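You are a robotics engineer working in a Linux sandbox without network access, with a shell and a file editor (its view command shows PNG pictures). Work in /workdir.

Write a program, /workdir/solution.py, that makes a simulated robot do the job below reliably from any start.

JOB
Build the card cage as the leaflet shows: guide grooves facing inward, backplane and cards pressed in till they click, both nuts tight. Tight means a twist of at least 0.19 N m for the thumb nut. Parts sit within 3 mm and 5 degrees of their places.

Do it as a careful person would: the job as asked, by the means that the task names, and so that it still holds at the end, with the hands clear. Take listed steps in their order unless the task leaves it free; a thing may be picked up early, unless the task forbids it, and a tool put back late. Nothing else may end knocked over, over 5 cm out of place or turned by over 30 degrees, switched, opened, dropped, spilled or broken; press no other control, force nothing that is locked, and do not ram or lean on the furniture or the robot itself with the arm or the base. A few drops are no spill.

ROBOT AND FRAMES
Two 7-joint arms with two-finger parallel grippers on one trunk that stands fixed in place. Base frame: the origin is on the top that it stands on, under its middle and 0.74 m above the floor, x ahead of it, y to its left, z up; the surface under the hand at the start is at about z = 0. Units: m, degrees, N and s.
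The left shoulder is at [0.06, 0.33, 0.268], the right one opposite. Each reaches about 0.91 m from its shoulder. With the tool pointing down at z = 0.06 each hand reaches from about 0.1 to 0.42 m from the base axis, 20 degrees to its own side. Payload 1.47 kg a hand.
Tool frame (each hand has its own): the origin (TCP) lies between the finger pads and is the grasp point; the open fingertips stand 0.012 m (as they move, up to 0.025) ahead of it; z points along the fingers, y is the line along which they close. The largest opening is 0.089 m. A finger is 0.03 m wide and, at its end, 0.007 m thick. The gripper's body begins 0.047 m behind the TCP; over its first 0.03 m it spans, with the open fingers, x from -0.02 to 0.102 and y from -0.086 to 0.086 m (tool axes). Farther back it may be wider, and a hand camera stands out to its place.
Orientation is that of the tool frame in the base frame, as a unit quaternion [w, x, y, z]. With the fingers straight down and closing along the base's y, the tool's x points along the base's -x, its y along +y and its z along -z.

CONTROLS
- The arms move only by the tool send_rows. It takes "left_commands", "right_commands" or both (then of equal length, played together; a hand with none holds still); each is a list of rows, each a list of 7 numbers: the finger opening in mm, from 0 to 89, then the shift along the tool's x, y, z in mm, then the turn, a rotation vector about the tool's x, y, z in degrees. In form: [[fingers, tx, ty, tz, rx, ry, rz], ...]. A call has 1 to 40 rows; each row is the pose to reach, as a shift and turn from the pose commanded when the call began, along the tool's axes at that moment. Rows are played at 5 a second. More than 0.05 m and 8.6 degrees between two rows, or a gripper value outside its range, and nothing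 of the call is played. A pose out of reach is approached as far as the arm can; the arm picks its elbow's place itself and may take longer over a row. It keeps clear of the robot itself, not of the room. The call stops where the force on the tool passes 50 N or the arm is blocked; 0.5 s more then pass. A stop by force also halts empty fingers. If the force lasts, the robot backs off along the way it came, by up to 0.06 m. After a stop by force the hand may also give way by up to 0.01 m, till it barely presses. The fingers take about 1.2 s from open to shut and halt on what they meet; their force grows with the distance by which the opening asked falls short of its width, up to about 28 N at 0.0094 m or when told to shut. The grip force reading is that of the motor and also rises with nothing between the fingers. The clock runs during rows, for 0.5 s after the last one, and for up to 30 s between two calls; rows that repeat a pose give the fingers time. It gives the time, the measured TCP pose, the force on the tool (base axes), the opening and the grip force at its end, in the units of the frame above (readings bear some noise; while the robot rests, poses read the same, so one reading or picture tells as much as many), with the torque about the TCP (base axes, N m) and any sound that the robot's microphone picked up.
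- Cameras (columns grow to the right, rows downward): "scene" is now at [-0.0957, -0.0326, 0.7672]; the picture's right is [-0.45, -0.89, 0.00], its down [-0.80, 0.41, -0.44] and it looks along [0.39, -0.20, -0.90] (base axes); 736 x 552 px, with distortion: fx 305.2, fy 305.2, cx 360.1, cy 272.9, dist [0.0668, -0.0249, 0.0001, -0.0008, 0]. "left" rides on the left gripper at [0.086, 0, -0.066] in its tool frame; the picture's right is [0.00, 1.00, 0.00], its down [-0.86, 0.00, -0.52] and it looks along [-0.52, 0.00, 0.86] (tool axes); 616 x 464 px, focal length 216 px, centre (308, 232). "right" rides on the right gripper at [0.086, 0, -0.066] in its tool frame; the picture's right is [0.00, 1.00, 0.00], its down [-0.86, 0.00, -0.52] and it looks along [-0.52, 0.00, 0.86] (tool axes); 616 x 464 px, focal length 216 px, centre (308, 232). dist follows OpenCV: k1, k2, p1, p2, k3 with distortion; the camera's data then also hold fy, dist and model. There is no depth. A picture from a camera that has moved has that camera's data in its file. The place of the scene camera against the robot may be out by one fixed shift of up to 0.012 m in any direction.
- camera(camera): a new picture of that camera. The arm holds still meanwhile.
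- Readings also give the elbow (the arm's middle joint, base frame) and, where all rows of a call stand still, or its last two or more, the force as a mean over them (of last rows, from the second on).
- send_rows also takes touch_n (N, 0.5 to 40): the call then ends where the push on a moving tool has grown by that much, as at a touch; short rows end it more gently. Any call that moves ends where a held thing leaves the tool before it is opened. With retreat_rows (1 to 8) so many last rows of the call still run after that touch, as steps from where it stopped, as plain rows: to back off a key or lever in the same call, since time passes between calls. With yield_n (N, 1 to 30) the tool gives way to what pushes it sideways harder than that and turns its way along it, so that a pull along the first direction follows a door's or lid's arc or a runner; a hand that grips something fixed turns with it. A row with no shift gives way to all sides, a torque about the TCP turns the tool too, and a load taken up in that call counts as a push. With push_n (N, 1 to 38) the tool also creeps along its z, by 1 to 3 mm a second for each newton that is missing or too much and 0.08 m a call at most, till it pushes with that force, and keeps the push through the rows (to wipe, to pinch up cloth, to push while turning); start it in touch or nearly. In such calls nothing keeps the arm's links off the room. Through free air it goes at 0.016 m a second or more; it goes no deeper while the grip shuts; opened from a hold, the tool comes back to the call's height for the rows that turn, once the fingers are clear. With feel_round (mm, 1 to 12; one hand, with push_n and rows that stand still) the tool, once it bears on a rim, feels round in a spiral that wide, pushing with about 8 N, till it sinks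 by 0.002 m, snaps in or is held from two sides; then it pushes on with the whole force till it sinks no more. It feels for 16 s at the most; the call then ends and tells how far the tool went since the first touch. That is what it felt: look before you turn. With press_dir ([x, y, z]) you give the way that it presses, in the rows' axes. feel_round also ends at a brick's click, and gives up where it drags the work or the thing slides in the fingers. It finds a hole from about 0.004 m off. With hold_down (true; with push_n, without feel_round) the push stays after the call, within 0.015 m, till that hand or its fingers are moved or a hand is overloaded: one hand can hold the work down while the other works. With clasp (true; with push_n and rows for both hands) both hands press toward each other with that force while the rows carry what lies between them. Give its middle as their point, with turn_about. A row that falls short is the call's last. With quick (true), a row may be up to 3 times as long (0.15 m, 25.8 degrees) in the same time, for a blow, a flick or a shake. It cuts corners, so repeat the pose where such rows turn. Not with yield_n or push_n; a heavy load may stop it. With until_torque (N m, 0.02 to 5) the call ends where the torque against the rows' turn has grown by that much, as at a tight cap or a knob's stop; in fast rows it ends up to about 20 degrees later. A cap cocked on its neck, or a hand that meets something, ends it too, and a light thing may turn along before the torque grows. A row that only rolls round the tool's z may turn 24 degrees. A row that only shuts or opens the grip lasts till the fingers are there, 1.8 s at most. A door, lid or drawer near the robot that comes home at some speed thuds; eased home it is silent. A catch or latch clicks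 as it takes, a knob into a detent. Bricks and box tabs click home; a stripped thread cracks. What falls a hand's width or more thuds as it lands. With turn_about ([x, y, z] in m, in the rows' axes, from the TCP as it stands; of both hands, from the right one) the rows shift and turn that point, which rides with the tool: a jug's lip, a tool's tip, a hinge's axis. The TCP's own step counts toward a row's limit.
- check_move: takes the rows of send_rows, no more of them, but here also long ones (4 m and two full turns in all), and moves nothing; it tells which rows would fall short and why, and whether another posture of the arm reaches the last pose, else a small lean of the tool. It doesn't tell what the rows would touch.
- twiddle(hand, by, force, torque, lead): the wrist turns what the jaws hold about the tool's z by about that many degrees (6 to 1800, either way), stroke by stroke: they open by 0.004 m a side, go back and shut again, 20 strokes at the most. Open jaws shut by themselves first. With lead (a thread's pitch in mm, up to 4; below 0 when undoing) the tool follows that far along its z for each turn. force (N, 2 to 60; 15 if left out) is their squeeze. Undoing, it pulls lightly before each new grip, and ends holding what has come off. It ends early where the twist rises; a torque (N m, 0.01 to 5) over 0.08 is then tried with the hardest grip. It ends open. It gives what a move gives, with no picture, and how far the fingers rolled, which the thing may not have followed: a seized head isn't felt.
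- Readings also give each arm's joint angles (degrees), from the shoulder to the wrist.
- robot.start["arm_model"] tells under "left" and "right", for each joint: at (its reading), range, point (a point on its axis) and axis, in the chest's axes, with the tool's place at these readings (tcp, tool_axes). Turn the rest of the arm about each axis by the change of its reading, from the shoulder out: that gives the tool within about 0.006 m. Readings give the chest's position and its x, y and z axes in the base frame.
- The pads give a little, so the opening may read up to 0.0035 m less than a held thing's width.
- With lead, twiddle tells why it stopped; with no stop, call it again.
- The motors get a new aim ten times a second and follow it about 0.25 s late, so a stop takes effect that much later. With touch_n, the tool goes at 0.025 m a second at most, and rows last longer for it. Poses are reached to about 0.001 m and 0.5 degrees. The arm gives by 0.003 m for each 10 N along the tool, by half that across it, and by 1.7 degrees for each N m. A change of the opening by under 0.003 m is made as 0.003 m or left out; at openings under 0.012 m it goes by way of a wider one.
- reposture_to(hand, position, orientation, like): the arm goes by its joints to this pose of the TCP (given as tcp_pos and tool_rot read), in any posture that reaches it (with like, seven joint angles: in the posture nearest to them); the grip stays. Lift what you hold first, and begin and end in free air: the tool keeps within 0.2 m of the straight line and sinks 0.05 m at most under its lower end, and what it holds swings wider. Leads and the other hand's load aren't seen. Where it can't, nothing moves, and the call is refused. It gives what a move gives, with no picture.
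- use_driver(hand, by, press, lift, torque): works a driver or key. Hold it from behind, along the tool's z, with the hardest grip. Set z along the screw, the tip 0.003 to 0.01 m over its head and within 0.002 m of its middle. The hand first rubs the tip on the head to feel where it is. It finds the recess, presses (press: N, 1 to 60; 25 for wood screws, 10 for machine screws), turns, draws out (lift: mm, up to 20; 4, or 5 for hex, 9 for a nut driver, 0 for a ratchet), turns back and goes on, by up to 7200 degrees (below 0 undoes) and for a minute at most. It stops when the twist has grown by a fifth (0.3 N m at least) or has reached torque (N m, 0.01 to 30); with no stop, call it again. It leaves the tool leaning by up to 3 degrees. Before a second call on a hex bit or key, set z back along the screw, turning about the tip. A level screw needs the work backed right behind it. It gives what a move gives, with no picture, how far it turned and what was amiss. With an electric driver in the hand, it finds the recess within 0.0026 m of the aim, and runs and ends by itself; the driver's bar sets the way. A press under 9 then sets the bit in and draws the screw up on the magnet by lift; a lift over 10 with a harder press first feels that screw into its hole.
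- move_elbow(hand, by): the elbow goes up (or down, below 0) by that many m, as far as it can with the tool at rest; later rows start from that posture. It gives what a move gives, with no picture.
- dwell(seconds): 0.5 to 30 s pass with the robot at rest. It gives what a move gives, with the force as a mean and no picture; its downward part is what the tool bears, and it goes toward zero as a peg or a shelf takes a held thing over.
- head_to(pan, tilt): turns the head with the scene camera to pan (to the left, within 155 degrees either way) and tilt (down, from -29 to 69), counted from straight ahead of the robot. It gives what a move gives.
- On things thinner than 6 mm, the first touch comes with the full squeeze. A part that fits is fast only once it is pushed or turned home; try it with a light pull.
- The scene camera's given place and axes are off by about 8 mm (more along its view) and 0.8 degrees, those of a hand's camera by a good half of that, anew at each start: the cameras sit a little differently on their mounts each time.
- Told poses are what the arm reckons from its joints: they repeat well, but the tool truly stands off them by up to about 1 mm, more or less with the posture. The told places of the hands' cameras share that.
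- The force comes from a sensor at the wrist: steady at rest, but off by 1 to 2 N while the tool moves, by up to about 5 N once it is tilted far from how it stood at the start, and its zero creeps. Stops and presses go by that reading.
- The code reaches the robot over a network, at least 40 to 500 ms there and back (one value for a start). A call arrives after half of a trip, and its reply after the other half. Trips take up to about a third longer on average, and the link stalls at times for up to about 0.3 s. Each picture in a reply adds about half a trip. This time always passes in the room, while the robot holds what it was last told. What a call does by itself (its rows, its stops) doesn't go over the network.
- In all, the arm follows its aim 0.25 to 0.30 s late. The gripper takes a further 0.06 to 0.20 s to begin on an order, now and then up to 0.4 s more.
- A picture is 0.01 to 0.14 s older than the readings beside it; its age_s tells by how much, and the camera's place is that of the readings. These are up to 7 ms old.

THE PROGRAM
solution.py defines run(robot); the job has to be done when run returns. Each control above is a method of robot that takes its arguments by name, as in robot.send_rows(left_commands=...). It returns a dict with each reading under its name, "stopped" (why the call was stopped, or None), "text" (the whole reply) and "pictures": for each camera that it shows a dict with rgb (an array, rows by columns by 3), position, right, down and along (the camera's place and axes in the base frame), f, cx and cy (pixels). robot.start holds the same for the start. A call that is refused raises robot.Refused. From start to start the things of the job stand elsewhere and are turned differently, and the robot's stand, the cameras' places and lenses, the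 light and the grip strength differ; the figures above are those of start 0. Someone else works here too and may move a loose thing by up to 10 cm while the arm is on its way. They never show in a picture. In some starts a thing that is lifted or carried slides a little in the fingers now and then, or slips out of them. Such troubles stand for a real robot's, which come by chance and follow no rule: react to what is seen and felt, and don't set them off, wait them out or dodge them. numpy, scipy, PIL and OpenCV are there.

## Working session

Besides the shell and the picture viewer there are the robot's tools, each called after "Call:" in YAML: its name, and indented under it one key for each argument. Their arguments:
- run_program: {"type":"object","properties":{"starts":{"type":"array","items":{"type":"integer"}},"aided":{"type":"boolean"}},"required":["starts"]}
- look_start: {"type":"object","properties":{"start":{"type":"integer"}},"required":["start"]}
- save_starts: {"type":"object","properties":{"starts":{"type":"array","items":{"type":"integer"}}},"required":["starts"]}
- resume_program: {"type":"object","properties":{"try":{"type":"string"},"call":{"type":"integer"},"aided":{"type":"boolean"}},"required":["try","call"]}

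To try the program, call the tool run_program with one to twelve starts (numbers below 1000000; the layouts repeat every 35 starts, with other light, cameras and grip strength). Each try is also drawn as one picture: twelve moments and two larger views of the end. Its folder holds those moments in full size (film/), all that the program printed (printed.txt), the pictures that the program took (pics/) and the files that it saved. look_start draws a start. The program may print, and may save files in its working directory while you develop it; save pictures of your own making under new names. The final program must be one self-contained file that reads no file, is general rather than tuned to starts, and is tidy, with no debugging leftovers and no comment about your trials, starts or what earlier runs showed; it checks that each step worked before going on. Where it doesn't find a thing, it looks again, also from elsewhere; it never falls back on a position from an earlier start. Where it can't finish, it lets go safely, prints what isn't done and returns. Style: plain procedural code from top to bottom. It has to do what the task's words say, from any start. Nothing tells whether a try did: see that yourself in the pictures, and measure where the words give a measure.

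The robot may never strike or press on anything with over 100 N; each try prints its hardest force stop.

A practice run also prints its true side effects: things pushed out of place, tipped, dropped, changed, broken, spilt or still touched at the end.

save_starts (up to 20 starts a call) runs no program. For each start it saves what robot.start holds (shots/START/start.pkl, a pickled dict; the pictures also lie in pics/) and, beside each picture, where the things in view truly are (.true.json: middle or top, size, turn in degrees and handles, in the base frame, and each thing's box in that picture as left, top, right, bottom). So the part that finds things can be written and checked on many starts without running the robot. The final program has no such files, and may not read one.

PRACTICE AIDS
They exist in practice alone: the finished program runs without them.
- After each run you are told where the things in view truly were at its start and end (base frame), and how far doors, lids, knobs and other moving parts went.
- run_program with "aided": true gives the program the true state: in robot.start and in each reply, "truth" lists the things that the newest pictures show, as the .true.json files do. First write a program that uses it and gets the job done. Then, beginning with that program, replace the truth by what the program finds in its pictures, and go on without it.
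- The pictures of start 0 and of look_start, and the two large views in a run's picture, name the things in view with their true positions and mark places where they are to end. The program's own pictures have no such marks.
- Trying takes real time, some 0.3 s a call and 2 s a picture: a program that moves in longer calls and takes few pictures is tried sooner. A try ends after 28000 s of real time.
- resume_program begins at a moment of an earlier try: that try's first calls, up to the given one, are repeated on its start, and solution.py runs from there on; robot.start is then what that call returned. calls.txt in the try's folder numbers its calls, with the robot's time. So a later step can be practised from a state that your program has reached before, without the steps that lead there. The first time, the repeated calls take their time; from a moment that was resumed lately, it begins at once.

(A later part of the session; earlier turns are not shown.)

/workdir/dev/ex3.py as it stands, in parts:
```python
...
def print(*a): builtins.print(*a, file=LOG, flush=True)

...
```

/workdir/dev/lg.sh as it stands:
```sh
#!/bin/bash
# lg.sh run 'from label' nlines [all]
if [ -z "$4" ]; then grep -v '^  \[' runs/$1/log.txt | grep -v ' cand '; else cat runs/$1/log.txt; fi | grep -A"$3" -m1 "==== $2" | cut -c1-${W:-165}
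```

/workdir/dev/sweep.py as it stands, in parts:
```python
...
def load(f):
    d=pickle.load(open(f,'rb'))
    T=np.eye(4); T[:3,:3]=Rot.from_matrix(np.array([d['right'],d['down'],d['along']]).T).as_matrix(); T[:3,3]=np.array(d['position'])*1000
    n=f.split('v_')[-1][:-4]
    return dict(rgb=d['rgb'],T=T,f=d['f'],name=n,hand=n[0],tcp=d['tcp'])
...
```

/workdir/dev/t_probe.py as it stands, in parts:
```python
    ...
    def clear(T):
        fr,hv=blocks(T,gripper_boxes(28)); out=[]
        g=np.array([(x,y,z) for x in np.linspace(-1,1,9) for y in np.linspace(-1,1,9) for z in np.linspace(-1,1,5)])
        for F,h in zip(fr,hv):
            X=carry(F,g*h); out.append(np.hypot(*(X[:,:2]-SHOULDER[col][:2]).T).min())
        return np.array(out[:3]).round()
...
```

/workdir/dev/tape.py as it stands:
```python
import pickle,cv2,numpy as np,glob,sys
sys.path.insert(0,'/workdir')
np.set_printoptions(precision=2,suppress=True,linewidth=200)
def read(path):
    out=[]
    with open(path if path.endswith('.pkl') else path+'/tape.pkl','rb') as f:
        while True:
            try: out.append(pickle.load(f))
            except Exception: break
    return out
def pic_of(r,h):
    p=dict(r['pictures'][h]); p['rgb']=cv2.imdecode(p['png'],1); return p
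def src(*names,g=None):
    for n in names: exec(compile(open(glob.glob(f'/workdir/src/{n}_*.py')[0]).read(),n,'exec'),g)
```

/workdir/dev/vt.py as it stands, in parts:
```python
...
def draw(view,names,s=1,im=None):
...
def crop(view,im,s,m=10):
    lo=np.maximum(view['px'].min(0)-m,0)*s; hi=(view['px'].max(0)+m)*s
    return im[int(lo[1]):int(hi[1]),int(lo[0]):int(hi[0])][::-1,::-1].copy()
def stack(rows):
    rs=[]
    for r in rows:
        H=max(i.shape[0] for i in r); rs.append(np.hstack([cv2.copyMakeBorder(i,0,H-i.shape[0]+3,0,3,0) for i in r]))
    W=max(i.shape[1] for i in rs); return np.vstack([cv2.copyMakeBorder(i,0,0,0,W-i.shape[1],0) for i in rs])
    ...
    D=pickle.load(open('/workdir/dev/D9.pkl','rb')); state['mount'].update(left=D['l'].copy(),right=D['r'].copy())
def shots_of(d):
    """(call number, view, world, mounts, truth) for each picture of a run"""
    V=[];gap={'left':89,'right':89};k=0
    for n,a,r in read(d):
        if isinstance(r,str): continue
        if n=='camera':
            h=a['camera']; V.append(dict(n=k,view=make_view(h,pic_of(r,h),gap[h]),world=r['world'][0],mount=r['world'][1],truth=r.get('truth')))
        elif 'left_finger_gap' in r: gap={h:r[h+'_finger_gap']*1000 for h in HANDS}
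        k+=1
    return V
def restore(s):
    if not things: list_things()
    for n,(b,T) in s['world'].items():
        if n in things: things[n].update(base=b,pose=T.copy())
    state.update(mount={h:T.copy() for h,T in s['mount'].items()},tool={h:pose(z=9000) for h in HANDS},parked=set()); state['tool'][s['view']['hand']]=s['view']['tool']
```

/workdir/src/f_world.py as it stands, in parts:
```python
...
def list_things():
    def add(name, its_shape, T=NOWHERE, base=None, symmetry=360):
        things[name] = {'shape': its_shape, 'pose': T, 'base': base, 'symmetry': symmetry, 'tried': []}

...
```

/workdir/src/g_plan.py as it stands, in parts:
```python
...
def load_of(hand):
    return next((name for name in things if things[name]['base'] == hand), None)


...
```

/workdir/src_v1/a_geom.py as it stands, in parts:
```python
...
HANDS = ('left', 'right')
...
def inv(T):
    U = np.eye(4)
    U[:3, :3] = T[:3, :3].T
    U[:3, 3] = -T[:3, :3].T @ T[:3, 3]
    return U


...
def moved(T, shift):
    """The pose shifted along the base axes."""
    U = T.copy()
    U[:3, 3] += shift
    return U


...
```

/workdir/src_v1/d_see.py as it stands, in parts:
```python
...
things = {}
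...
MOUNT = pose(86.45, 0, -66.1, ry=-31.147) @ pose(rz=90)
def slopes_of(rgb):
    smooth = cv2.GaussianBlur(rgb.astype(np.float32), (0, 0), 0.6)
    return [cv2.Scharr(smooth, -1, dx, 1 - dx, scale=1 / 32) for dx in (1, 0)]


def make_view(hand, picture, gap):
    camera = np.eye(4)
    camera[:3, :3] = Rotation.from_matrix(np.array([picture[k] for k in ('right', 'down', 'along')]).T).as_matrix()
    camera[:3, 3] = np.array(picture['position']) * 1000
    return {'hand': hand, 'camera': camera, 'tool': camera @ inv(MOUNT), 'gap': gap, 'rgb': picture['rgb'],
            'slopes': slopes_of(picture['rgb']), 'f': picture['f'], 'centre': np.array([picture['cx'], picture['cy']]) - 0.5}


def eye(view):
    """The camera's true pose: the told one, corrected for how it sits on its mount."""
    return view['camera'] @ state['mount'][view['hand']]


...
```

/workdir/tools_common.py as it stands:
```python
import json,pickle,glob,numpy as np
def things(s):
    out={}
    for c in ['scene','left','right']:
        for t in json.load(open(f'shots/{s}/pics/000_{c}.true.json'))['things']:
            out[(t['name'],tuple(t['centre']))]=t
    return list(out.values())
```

```bash
cd /workdir && W=140 dev/lg.sh 015_start31 'guide 2' 12; W=140 dev/lg.sh 015_start31 'guide 4' 14;  W=140 dev/lg.sh 015_start8 'red card' 24; grep -B12 -m1 'TROUBLE red' runs/015_start17/log.txt | cut -c1-330
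```

```text
==== guide 2 at call 102
PLAN guide 2 right 6 [  -0.     -0.     91.93 -127.28  127.28    0.  ] (344.5, 53.5) (315.7, -10.7) 
   refit holder 0.92 [ 0.15 -0.22  0.04 -0.    0.    0.03] 
   rider guide 2 0.94 [ 0.01 -0.06  0.03 -0.01 -0.05  0.05] TRUE-EST [-0.3  1.5 -0.1] yaw -0.2 tilt 0
   refit cage 0.84 [-0.17 -0.12  0.19 -0.    0.    0.03] TRUE-EST [-0.2 -1.  -1.3] yaw -0.1 tilt 0
   load guide 2 0.91 [-0.07 -0.07 -0.31  0.08 -0.19 -0.01] TRUE-EST [-0.1 -0.2 -0.2] yaw -0.2 tilt 0
   refit cage 0.81 [ 0.02  0.12 -0.62  0.   -0.   -0.03] TRUE-EST [-0.2 -1.2 -0.7] yaw -0.1 tilt 0
   load guide 2 0.68 [ 0.    0.01 -0.06  0.03 -0.13 -0.  ] TRUE-EST [ 0.5 -0.8 -0.2] yaw -0.2 tilt 0
   load guide 2 0.66 [ 0.65  0.   -0.57  0.06 -0.47 -0.  ] TRUE-EST [ 0.5 -0.4 -0.7] yaw -0.2 tilt 0
   load guide 2 0.61 [ 0.37  0.06 -0.11 -0.08  6.27  0.02] TRUE-EST [ 0.6  3.2 -0.1] yaw -0.2 tilt 0
   let in guide 2 (0.0, 0.0) [ 0.3   0.26 -0.26  0.07 -0.21  0.05]
   refit cage 0.81 [-0.01 -0.12 -0.31 -0.    0.    0.01] TRUE-EST [-0.2 -1.  -0.4] yaw -0.1 tilt 0
   rider guide 2 0.69 [-0.05 -0.08  0.07  0.05  0.06 -0.05] TRUE-EST [ 0.4 -1.  -0.5] yaw -0.1 tilt 0
==== guide 4 at call 146
PLAN guide 4 right 6 [  -0.     -0.     91.93 -127.28  127.28    0.  ] (364.9, 66.1) (346.0, -23.6) 
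   refit holder 0.89 [ 0.15 -0.28  0.02 -0.   -0.    0.06] 
   rider guide 4 0.88 [ 0.07 -0.09  0.02  0.01 -0.04  0.05] TRUE-EST [-0.6  0.6  0.1] yaw -0.3 tilt 0
   refit cage 0.8 [-0.09  0.4   0.07 -0.    0.    0.05] TRUE-EST [-0.5 -1.2 -0.9] yaw -0.2 tilt 0
   load guide 4 0.82 [ 0.16 -0.02  0.12  0.07 -0.15 -0.01] TRUE-EST [-0.1 -1.1 -0.8] yaw -0.2 tilt 0
   refit cage 0.77 [-0.26 -0.08 -0.31  0.   -0.   -0.05] TRUE-EST [-0.2 -1.1 -0.6] yaw -0.1 tilt 0
   load guide 4 0.46 [ 0.05  0.06  0.   -0.01 -0.05 -0.  ] TRUE-EST [-0.1 -0.5 -0.9] yaw -0.3 tilt 0
   load guide 4 0.47 [-0.29  0.09 -1.55  0.01  0.84 -0.01] TRUE-EST [-0.1 -0.3 -2.5] yaw -0.3 tilt 0
   load guide 4 0.49 [ 1.25  0.09 -8.44 -0.04  2.45  0.01] TRUE-EST [-0.1  2.5 -9.3] yaw -0.3 tilt 0
   push on guide 4 [ 0.43  0.18 18.07 -0.04 -0.16  0.16]
   let in guide 4 (0.0, 0.0) [ 0.24  0.3   0.17 -0.04 -0.16  0.16]
   refit cage 0.75 [0.09 0.05 0.01 0.   0.   0.01] TRUE-EST [-0.3 -1.2 -0.6] yaw -0.1 tilt 0
   rider guide 4 0.43 [ 0.27 -0.02  0.02  0.03 -0.02 -0.02] TRUE-EST [-0.7 -1.3 -0.6] yaw -0.1 tilt 0
==== guide 5 at call 164
==== red card at call 218
PLAN red card right 4 [  0.     0.   108.5  127.28 127.28  -0.  ] (560.2, -8.1) (259.3, 19.5) 
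   refit rack 0.75 [-1.37 -0.09  0.66  0.29  0.03 -0.03] 
   rider red card 0.83 [-0.01  0.09  0.14 -0.05  0.04  0.14] TRUE-EST [-0.5 -0.4  0.4] yaw -0.3 tilt 0
   refit cage 0.7 [ 0.25 -0.58 -0.2   0.    0.   -0.03] TRUE-EST [-0.2 -0.2  0.2] yaw -0.3 tilt 0
   load red card 0.73 [ 0.22  0.13 -0.37  0.11  0.36 -0.04] TRUE-EST [-0.3 -1.  -1.5] yaw -0.4 tilt 0
   load red card 0.77 [ 0.79  0.25 -1.63  0.2   1.22 -0.14] TRUE-EST [-0.3 -2.3 -2.7] yaw -0.5 tilt 0
   refit cage 0.72 [-0.1   0.14 -0.41  0.   -0.    0.01] TRUE-EST [-0.1 -0.3  0.6] yaw -0.3 tilt 0
   load red card 0.77 [ 0.02  0.06  0.03  0.07 -0.04 -0.01] TRUE-EST [-0.1 -2.3 -2.2] yaw -0.5 tilt 1
   let in red card (0.0, 0.0) [ 0.61  2.   66.49 -2.64 -0.24  0.14]
   refit cage 0.73 [ 0.09 -0.11  0.16 -0.    0.   -0.01] TRUE-EST [-0.2 -0.2  0.5] yaw -0.3 tilt 0
   load red card 0.76 [-0.05  0.   -0.08 -0.01 -0.07  0.01] TRUE-EST [-0.8 -2.1 -2.4] yaw -0.1 tilt 1
   let in red card (0.0, 0.0) [ 0.16  1.15 66.24 -2.94  0.04 -0.12]
   refit cage 0.72 [ 0.02  0.06 -0.12 -0.   -0.    0.02] TRUE-EST [-0.3 -0.3  0.6] yaw -0.3 tilt 0
   load red card 0.76 [ 0.04  0.01  0.07 -0.01 -0.09  0.  ] TRUE-EST [-0.4 -2.2 -1.9] yaw -0.3 tilt 2
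   let in red card (0.0, 1.0) [ 0.3   1.95 66.09 -3.   -0.12  0.12]
   refit cage 0.73 [-0.08  0.02 -0.07 -0.    0.   -0.02] TRUE-EST [-0.2 -0.3  0.7] yaw -0.3 tilt 0
   load red card 0.76 [-0.02 -0.   -0.04 -0.04 -0.1   0.02] TRUE-EST [-0.2 -1.8 -2.4] yaw -0.1 tilt 1
   let in red card (0.0, -1.0) [-0.32  1.47 66.8  -3.08  0.09  0.27]
   refit cage 0.73 [-0.   -0.11  0.05  0.   -0.    0.02] TRUE-EST [-0.2 -0.2  0.6] yaw -0.3 tilt 0
   load red card 0.77 [-0.   -0.    0.02  0.02 -0.04 -0.01] TRUE-EST [ 0.  -2.  -1.9] yaw -0.2 tilt 2
   let in red card (1.0, 0.0) [ 0.08  1.8  66.71 -2.79 -0.24  0.01]
   refit cage 0.72 [-0.11  0.08  0.08 -0.    0.    0.02] TRUE-EST [-0.1 -0.2  0.5] yaw -0.4 tilt 0
   load red card 0.77 [-0.05 -0.01 -0.01  0.    0.05 -0.01] TRUE-EST [-0.6 -2.3 -2.1] yaw -0.4 tilt 1
   let in red card (-1.0, 0.0) [ 0.45  2.14 66.16 -3.06  0.11  0.01]
   load red card 0.72 [ 0.11  0.1  -0.2   0.13  0.05  0.11] TRUE-EST [-0.1  2.7  2.9] yaw 0.2 tilt 1
   load red card 0.72 [ 0.1   0.1  -0.18  0.14  0.03  0.1 ] TRUE-EST [-0.1  2.7  3. ] yaw 0.2 tilt 1
  [214] 315s send r {'touch_n': 3.5} p=[212.1 216.5 198.5] F=[0.0, 0.0, 0.7] M=[0.04, -0.01, 0.0] g=12.9 STOP stopped in row 6 (right hand): the force on the tool changed by as much as was asked; the  
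   let in red card (0.0, 0.0) [ 0.11  1.14 66.04 -2.14 -0.1  -0.06]
  [215] 316s send r  p=[211.9 216.6 202.4] F=[0.1, 0.2, -0.8] M=[-0.03, 0.01, 0.0] g=12.9  
  [216] 317s send r  p=[211.2 211.  210.1] F=[0.2, 0.0, -0.4] M=[0.0, 0.04, 0.0] g=12.9  
  [217] camera right 
   refit cage 0.77 [-0.13  0.23 -0.08  0.    0.   -0.01] TRUE-EST [0.3 0.1 0.2] yaw 0.1 tilt 0
   load red card 0.72 [ 0.03  0.02  0.07  0.05 -0.01  0.04] TRUE-EST [0.3 3.5 3.4] yaw 0.1 tilt 1
   load red card 0.74 [ 0.2   0.11 -0.5   0.17  0.39  0.11] TRUE-EST [0.3 3.  2.8] yaw 0.2 tilt 1
   load red card 0.72 [0.04 0.04 0.03 0.11 0.01 0.08] TRUE-EST [0.3 3.5 3.4] yaw 0.2 tilt 1
  [218] 318s send r {'touch_n': 3.5} p=[212.3 216.9 202.4] F=[0.0, 0.1, -0.1] M=[-0.01, 0.01, 0.0] g=12.9  right hand out of reach, approached as far as the arm can: row 2 (row 2: the arm would meet the other arm; short by 0.004 m and 0.0 degrees)
TROUBLE red card the right arm does not reach
```

```bash
cd /workdir && cat > dev/t_when.py <<'E'
# calls at which a thing's true place changed while not held
import sys; sys.path.insert(0,'/workdir/dev')
from tape import *
d=sys.argv[1]; k=-1; seen=set()
for n,a,r in read(d):
    if isinstance(r,str): continue
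    k+=1
    if n!='camera': continue
    tr=r['truth']; tr=tr['things'] if isinstance(tr,dict) else tr
    for t in tr:
        key=(t['name'],tuple(np.round(np.array(t['centre'])*200)))
        if t['tilt']>4 and key not in seen: seen.add(key); print(k,t['name'],t['centre'],t['yaw'],t['tilt'])
E
python3 dev/t_when.py runs/015_start31 | head; grep -n '====' runs/015_start31/log.txt | tr '\n' ' '; for s in 10 11 22 31 6 17 8 29; do echo -n "$s: "; grep -E '^   let in|====' runs/015_start$s/log.txt | awk '/====/{printf " %s%s:", substr($2,1,2), ($3+0>0?$3:"")} /let in/{printf "x"}'; echo; done
```

```text
97 card guide [0.368, -0.349, 0.085] -85.0 5
101 card guide [0.403, -0.345, 0.023] -85.0 66
141 card guide [0.384, -0.427, 0.081] -85.0 11
145 card guide [0.411, -0.426, 0.023] -85.0 66
253 card guide [0.405, -0.345, 0.022] -85.0 67
296 card guide [0.412, -0.426, 0.022] -85.0 67
363 card guide [0.413, -0.426, 0.022] -85.0 67
71:==== backplane at call 45 129:==== guide 1 at call 79 173:==== guide 2 at call 102 203:==== guide 3 at call 119 255:==== guide 4 at call 146 287:==== guide 5 at call 164 319:==== guide 6 at call 181 349:==== guide 7 at call 198 382:==== guide 8 at call 216 412:==== red card at call 233 448:==== green card at call 254 486:==== blue card at call 276 523:==== yellow card at call 297 558:==== bar at call 318 590:==== first nut at call 335 635:==== second nut at call 363 10:  ba:x gu1:x gu2:x gu3:x gu4:x gu5:x gu6:x gu7:x gu8:xxxx re:x gr:xxxx bl:x ye:x ba:x fi:x se:x
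11:  ba:x gu1:x gu2:x gu3:x gu4:xx gu5:x gu6:x gu7:x gu8:x re:x gr:x bl:x ye:x ba:x fi:xxx se:xxx
22:  ba:x gu1:x gu2:x gu3:xxxx gu4:xxxx gu5:xxxxxx gu6:x gu7:x gu8:x re:x gr:x bl:xxx ye:xxx ba:x fi:x se:x
31:  ba:x gu1:xx gu2:x gu3:xxx gu4:x gu5:x gu6:x gu7:x gu8:x re:x gr:x bl:x ye:x ba:x fi:x se:x
6:  ba:x gu1:x gu2:x gu3:x gu4:x gu5:x gu6:x gu7:x gu8:xx re:x gr:x bl:xxx ye:
17:  ba:x gu1:x gu2:x gu3:x gu4:x gu5:x gu6:x gu7:x gu8:x re:x
8:  ba:x gu1:x gu2:x gu3:xx gu4:xx gu5:x gu6:x gu7:x gu8:x re:xxxxxxxxxxxxxxxxxxxx
29:  ba:x gu1:x gu2:x gu3:xxxxxxxxx gu4:x gu5:x gu6:x gu7:xxxxxxxxxxxxxxxxxxxx
```

```bash
cd /workdir && sed -n '140,172p' runs/015_start31/log.txt | cut -c1-190
```

```text
  [87] 154s repo r  p=[ 365.9 -348.6  242.2] F=[0.1, 0.2, -0.2] M=[-0.01, 0.02, 0.01] g=14.0  
  [88] camera right 
   refit cage 0.84 [ 0.01  0.59  0.62 -0.    0.   -0.  ] TRUE-EST [-0.  -1.3 -1. ] yaw -0.1 tilt 0
   load guide 1 0.75 [-0.04 -0.22 -0.17  0.13 -0.25 -0.01] TRUE-EST [ 0.3 -1.  -0.3] yaw 0.1 tilt 1
   load guide 1 0.86 [ 2.31 -0.26  3.46  0.13 -3.62 -0.02] TRUE-EST [ 0.3 -0.4  3.3] yaw 0.1 tilt 1
  [89] 156s send r  p=[ 370.1 -348.5  246.1] F=[0.0, 0.5, -0.1] M=[-0.07, 0.0, 0.01] g=14.0  
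  [90] 157s send r  p=[ 370.1 -348.   136.6] F=[-0.1, 0.3, -0.1] M=[-0.06, -0.01, 0.01] g=14.0  
  [91] camera right 
   refit cage 0.84 [ 0.11 -0.02 -0.16  0.   -0.    0.03] TRUE-EST [-0.1 -1.3 -0.9] yaw -0.1 tilt 0
   load guide 1 0.66 [ 0.04  0.09 -0.01 -0.   -0.07  0.  ] TRUE-EST [0.5 0.2 4. ] yaw 0.0 tilt 4
   load guide 1 0.66 [-1.33  0.07 -4.87  0.    2.76  0.  ] TRUE-EST [ 0.4  0.3 -1. ] yaw 0.0 tilt 4
   load guide 1 0.71 [-3.95  0.09 -2.65 -0.06 10.3   0.02] TRUE-EST [0.5 2.4 1. ] yaw 0.0 tilt 4
  [92] 159s send r {'touch_n': 3.5} p=[ 364.2 -349.2  120.6] F=[-0.2, 0.0, 0.5] M=[-0.04, -0.01, 0.0] g=14.0 STOP stopped in row 3 (right hand): the force on the tool changed by as much as w
   push on guide 1 [ 0.53 -0.03 18.3  -0.14 -0.02 -0.06]
  [93] 160s send r {'touch_n': 6} p=[ 364.4 -349.2  120.7] F=[0.1, 0.0, 0.0] M=[0.0, 0.01, 0.0] g=14.0 STOP stopped in row 1 (right hand): the force on the tool changed by as much as was ask
   push on guide 1 [ 0.54  0.17 18.4  -0.14 -0.02 -0.06]
  [94] 161s send r {'touch_n': 9} p=[ 364.3 -349.2  120.6] F=[0.0, 0.2, 0.6] M=[-0.02, -0.02, 0.0] g=14.0 STOP stopped in row 1 (right hand): the force on the tool changed by as much as was 
   let in guide 1 (0.0, 0.0) [ 0.54  0.26 18.31 -0.02 -0.02 -0.06]
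  [95] 162s send r  p=[ 363.7 -348.8  124.9] F=[0.1, 0.1, -0.4] M=[0.0, 0.01, 0.0] g=14.0  
  [96] 163s send r  p=[ 363.7 -349.   133. ] F=[0.1, 0.2, -0.3] M=[-0.03, 0.01, 0.0] g=14.0  
  [97] camera right 
   refit cage 0.82 [ 0.03 -0.05 -0.05 -0.    0.    0.02] TRUE-EST [-0.2 -1.3 -0.8] yaw -0.1 tilt 0
   load guide 1 0.29 [-0.03  0.05 -0.15 -0.04  0.04  0.01] TRUE-EST [0.5 1.5 0.2] yaw -0.0 tilt 5
   load guide 1 0.41 [ 1.41  0.11 -1.48 -0.09  6.75  0.03] TRUE-EST [ 0.6  7.1 -0.3] yaw -0.0 tilt 5
   load guide 1 0.4 [ 2.04  0.12 -1.95 -0.06  6.37  0.01] TRUE-EST [ 0.6  7.6 -0.6] yaw -0.1 tilt 5
  [98] 166s send r {'touch_n': 3.5} p=[ 364.6 -348.3  101.4] F=[0.7, 0.5, -0.5] M=[0.0, -0.09, 0.0] g=14.0 STOP stopped in row 2 (right hand): the force on the tool changed by as much as was
   let in guide 1 (0.0, 0.0) [-0.62  1.15  0.59  0.25  0.1  -0.06]
  [99] 168s send r  p=[ 363.1 -348.4  101.3] F=[0.1, -0.1, 0.0] M=[0.02, 0.03, 0.01] g=28.4  
  [100] 169s send r  p=[ 363.9 -348.5  135.8] F=[0.2, 0.1, 0.0] M=[-0.01, 0.01, 0.0] g=28.4  
  [101] camera right 
   refit cage 0.77 [ 0.15 -0.1   0.3  -0.   -0.   -0.02] TRUE-EST [-0.3 -1.2 -1.1] yaw -0.1 tilt 0
   rider guide 1 0.16 [-0.4   0.15  0.12 -0.08 -0.18 -0.02] TRUE-EST [ -0.1  36.4 -31.2] yaw -0.1 tilt 66
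  [102] 170s send r  p=[ 363.4 -348.6  178.3] F=[0.1, 0.1, -0.2] M=[0.01, 0.01, 0.0] g=28.4  
```

```bash
cd /workdir && python3 - <<'E'
def sub(p,a,b):
    s=open(p).read(); assert s.count(a)==1,(p,a,s.count(a)); open(p,'w').write(s.replace(a,b))
sub('dev/vt.py',"""    V=[];gap={'left':89,'right':89};k=0
    for n,a,r in read(d):
        if isinstance(r,str): continue
        if n=='camera':
            h=a['camera']; V.append(dict(n=k,view=make_view(h,pic_of(r,h),gap[h]),world=r['world'][0],mount=r['world'][1],truth=r.get('truth')))
        elif 'left_finger_gap' in r: gap={h:r[h+'_finger_gap']*1000 for h in HANDS}
""","""    V=[];gap={'left':89,'right':89};k=0;off={h:[] for h in HANDS}
    for n,a,r in read(d):
        if isinstance(r,str): continue
        if n=='camera':
            h=a['camera']
            if pick and not pick(k,r): 
                p=r['pictures'][h]; c=np.eye(4); c[:3,:3]=np.array([p[x] for x in ('right','down','along')]).T; c[:3,3]=np.array(p['position'])*1000
                off[h].append(np.array(last[h+'_tcp_pos'])*1000-(c@inv(MOUNT))[:3,3]); k+=1; continue
            v=make_view(h,pic_of(r,h),gap[h]); off[h].append(np.array(last[h+'_tcp_pos'])*1000-v['tool'][:3,3])
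            if int(d.split('/')[-1][:3])>=15:
                for key in ('camera','tool'): v[key]=moved(v[key],np.mean(off[h][-12:],0))
            V.append(dict(n=k,view=v,world=r['world'][0],mount=r['world'][1],truth=r.get('truth'),run=d))
        elif 'left_finger_gap' in r: gap={h:r[h+'_finger_gap']*1000 for h in HANDS}; last=r
""")
sub('dev/vt.py',"def shots_of(d):","def shots_of(d,pick=None):")
E
cat > /tmp/g.py <<'E'
import sys; sys.path.insert(0,'/workdir/dev')
from vt import *
ims=[]
for d,n in (('runs/015_start3',65),('runs/015_start31',88),('runs/015_start10',74),('runs/015_start8',110)):
    S=shots_of(d,lambda k,r:n<=k<n+12); s=next(s for s in S if any(b in HANDS for b,T in s['world'].values())); things.clear(); restore(s); v=s['view']; name=load_of(v['hand'])
    im=draw(v,[name],6); raw=draw(v,[],6); draw(v,[name],1); ims+= [crop(v,raw,6,14)[::-1,::-1]]
    if len(ims)==1: ims.append(crop(v,im,6,14)[::-1,::-1])
cv2.imwrite('/tmp/m.png',stack([ims]))
E
python3 /tmp/g.py
```

```text
(no output)
```

View /tmp/m.png

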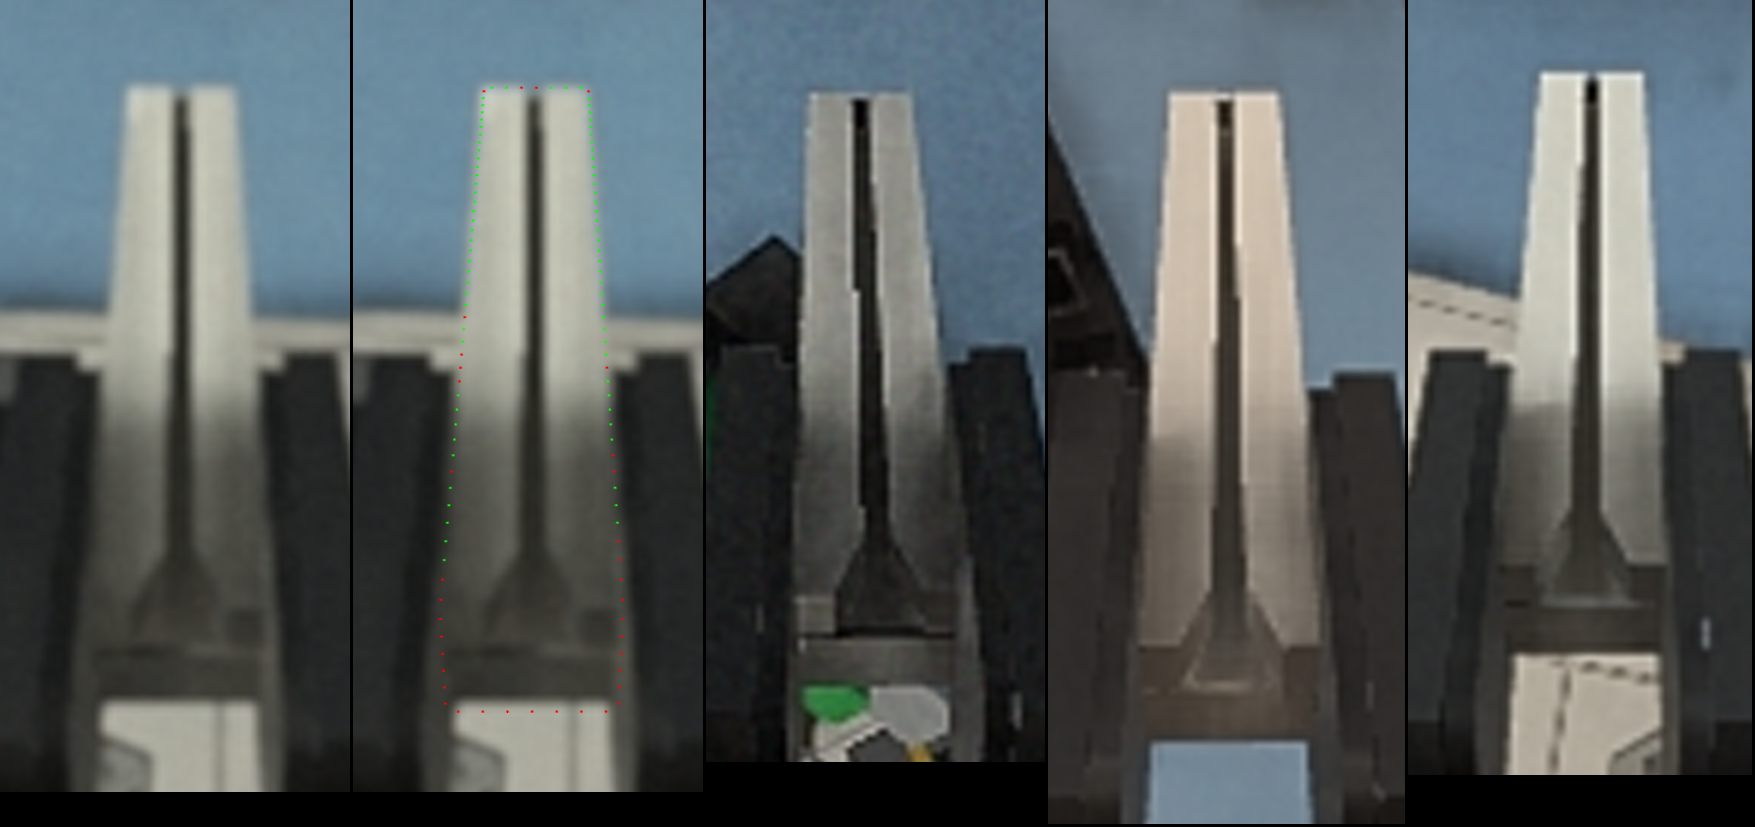

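```bash
cd /workdir && cat > dev/mk_held.py <<'E'
# collects the views with a part in the hand, with the pose noted at gripping
import sys; sys.path.insert(0,'/workdir/dev')
from vt import *
out=[]
for d in sorted(glob.glob(sys.argv[1])):
    first={}; cnt={}
    def pick(k,r):
        held=[x for x,(b,T) in r['world'][0].items() if b in HANDS]
        for x in list(first):
            if x not in held: del first[x]
        if not held: return False
        x=held[0]
        if x not in first: first[x]=r['world'][0][x][1]; cnt[x]=0
        cnt[x]+=1; r['world'][0][x]=(r['world'][0][x][0],first[x])
        return cnt[x]<=2
    for s in shots_of(d,pick):
        s['name']=next(x for x,(b,T) in s['world'].items() if b in HANDS); del s['view']['slopes']; out.append(s)
pickle.dump(out,open(sys.argv[2],'wb')); print(len(out))
E
python3 dev/mk_held.py 'runs/015_*' /tmp/held.pkl; cat > /tmp/g.py <<'E'
import sys; sys.path.insert(0,'/workdir/dev')
from vt import *
H=pickle.load(open('/tmp/held.pkl','rb')); list_things(); ims=[]
for r,nm,sc in (('start8','red card',3),('start10','green card',3),('start11','backplane',3),('start10','bar',2),('start11','first nut',4)):
    s=next(s for s in H if s['run'].endswith(r) and s['name']==nm); restore(s); v=s['view']; v['slopes']=slopes_of(v['rgb'])
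    im=draw(v,[nm],sc); ims.append(crop(v,im,sc,10)[::-1,::-1])
cv2.imwrite('/tmp/m.png',stack([ims[:2]+ims[4:],ims[2:4]]))
E
python3 /tmp/g.py
```

```text
265
```

View /tmp/m.png

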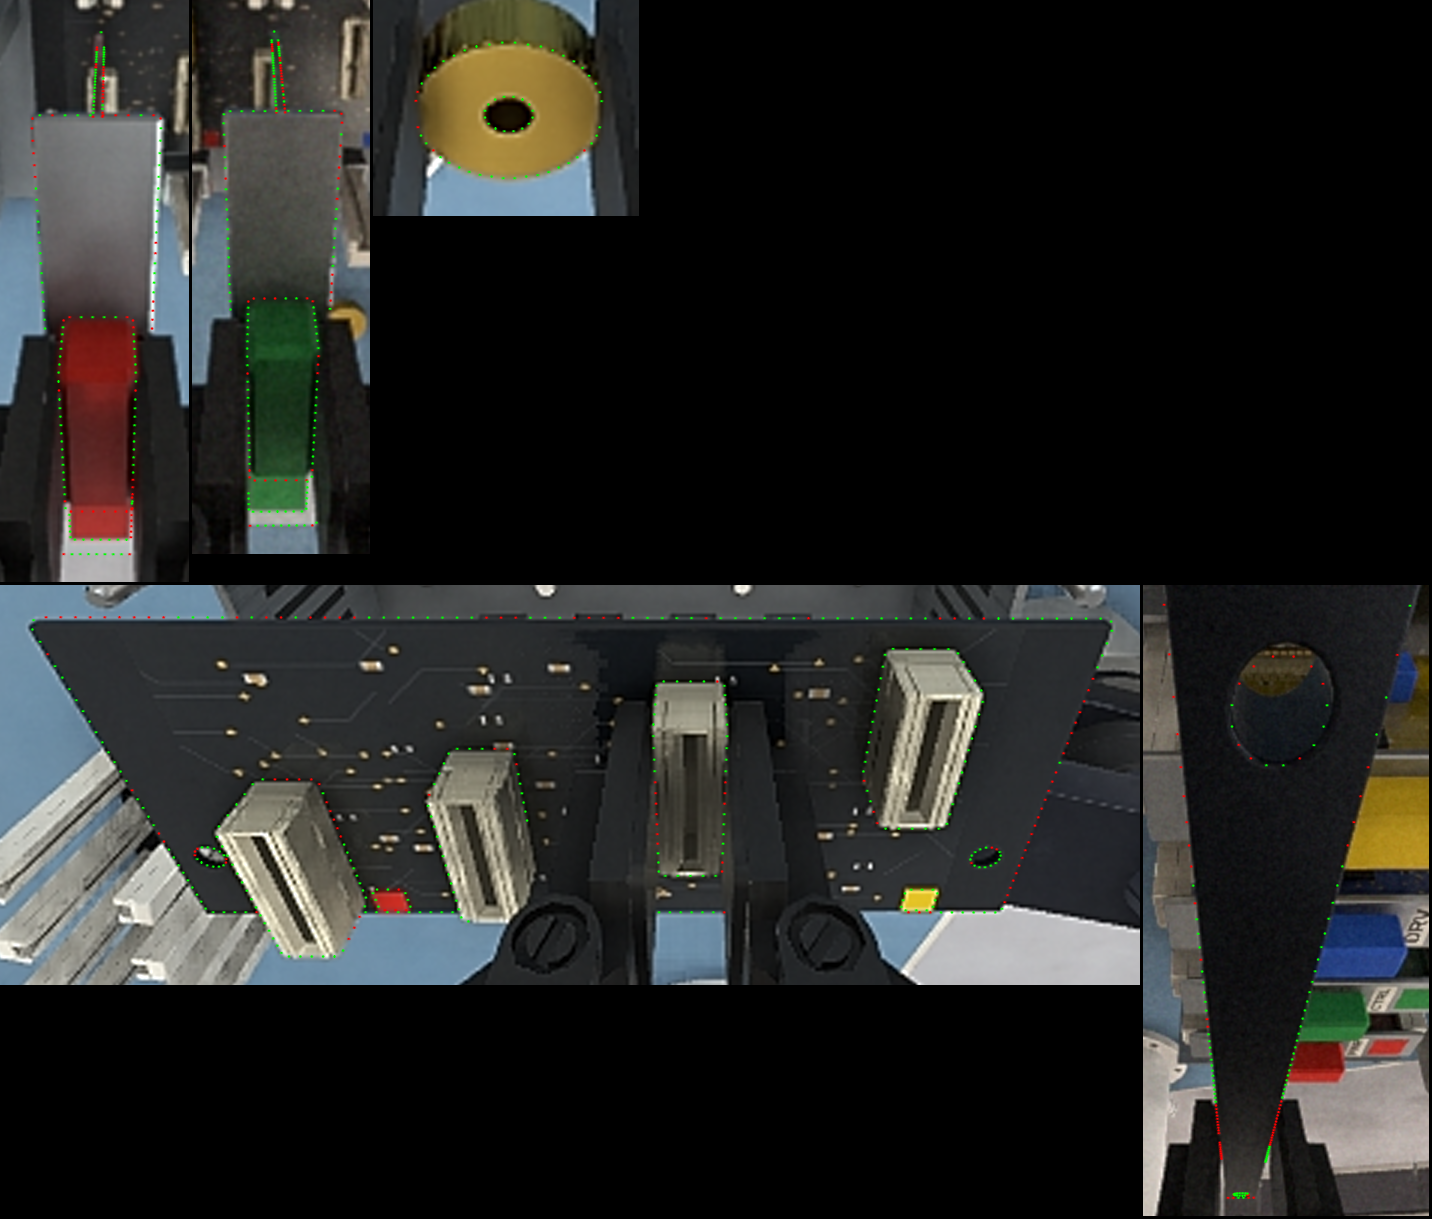

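```bash
cd /workdir && ls && wc -l src/*.py
```

```text
__pycache__
build.py
dev
mk.sh
pics
runs
shots
solution.py
src
src_v0
src_v1
start0
tools_common.py
   56 src/a_geom.py
  178 src/b_shape.py
   78 src/c_arm.py
  194 src/d_see.py
  101 src/e_find.py
   47 src/f_world.py
  156 src/g_plan.py
  141 src/h_move.py
  115 src/i_know.py
  267 src/j_work.py
 1333 total
```

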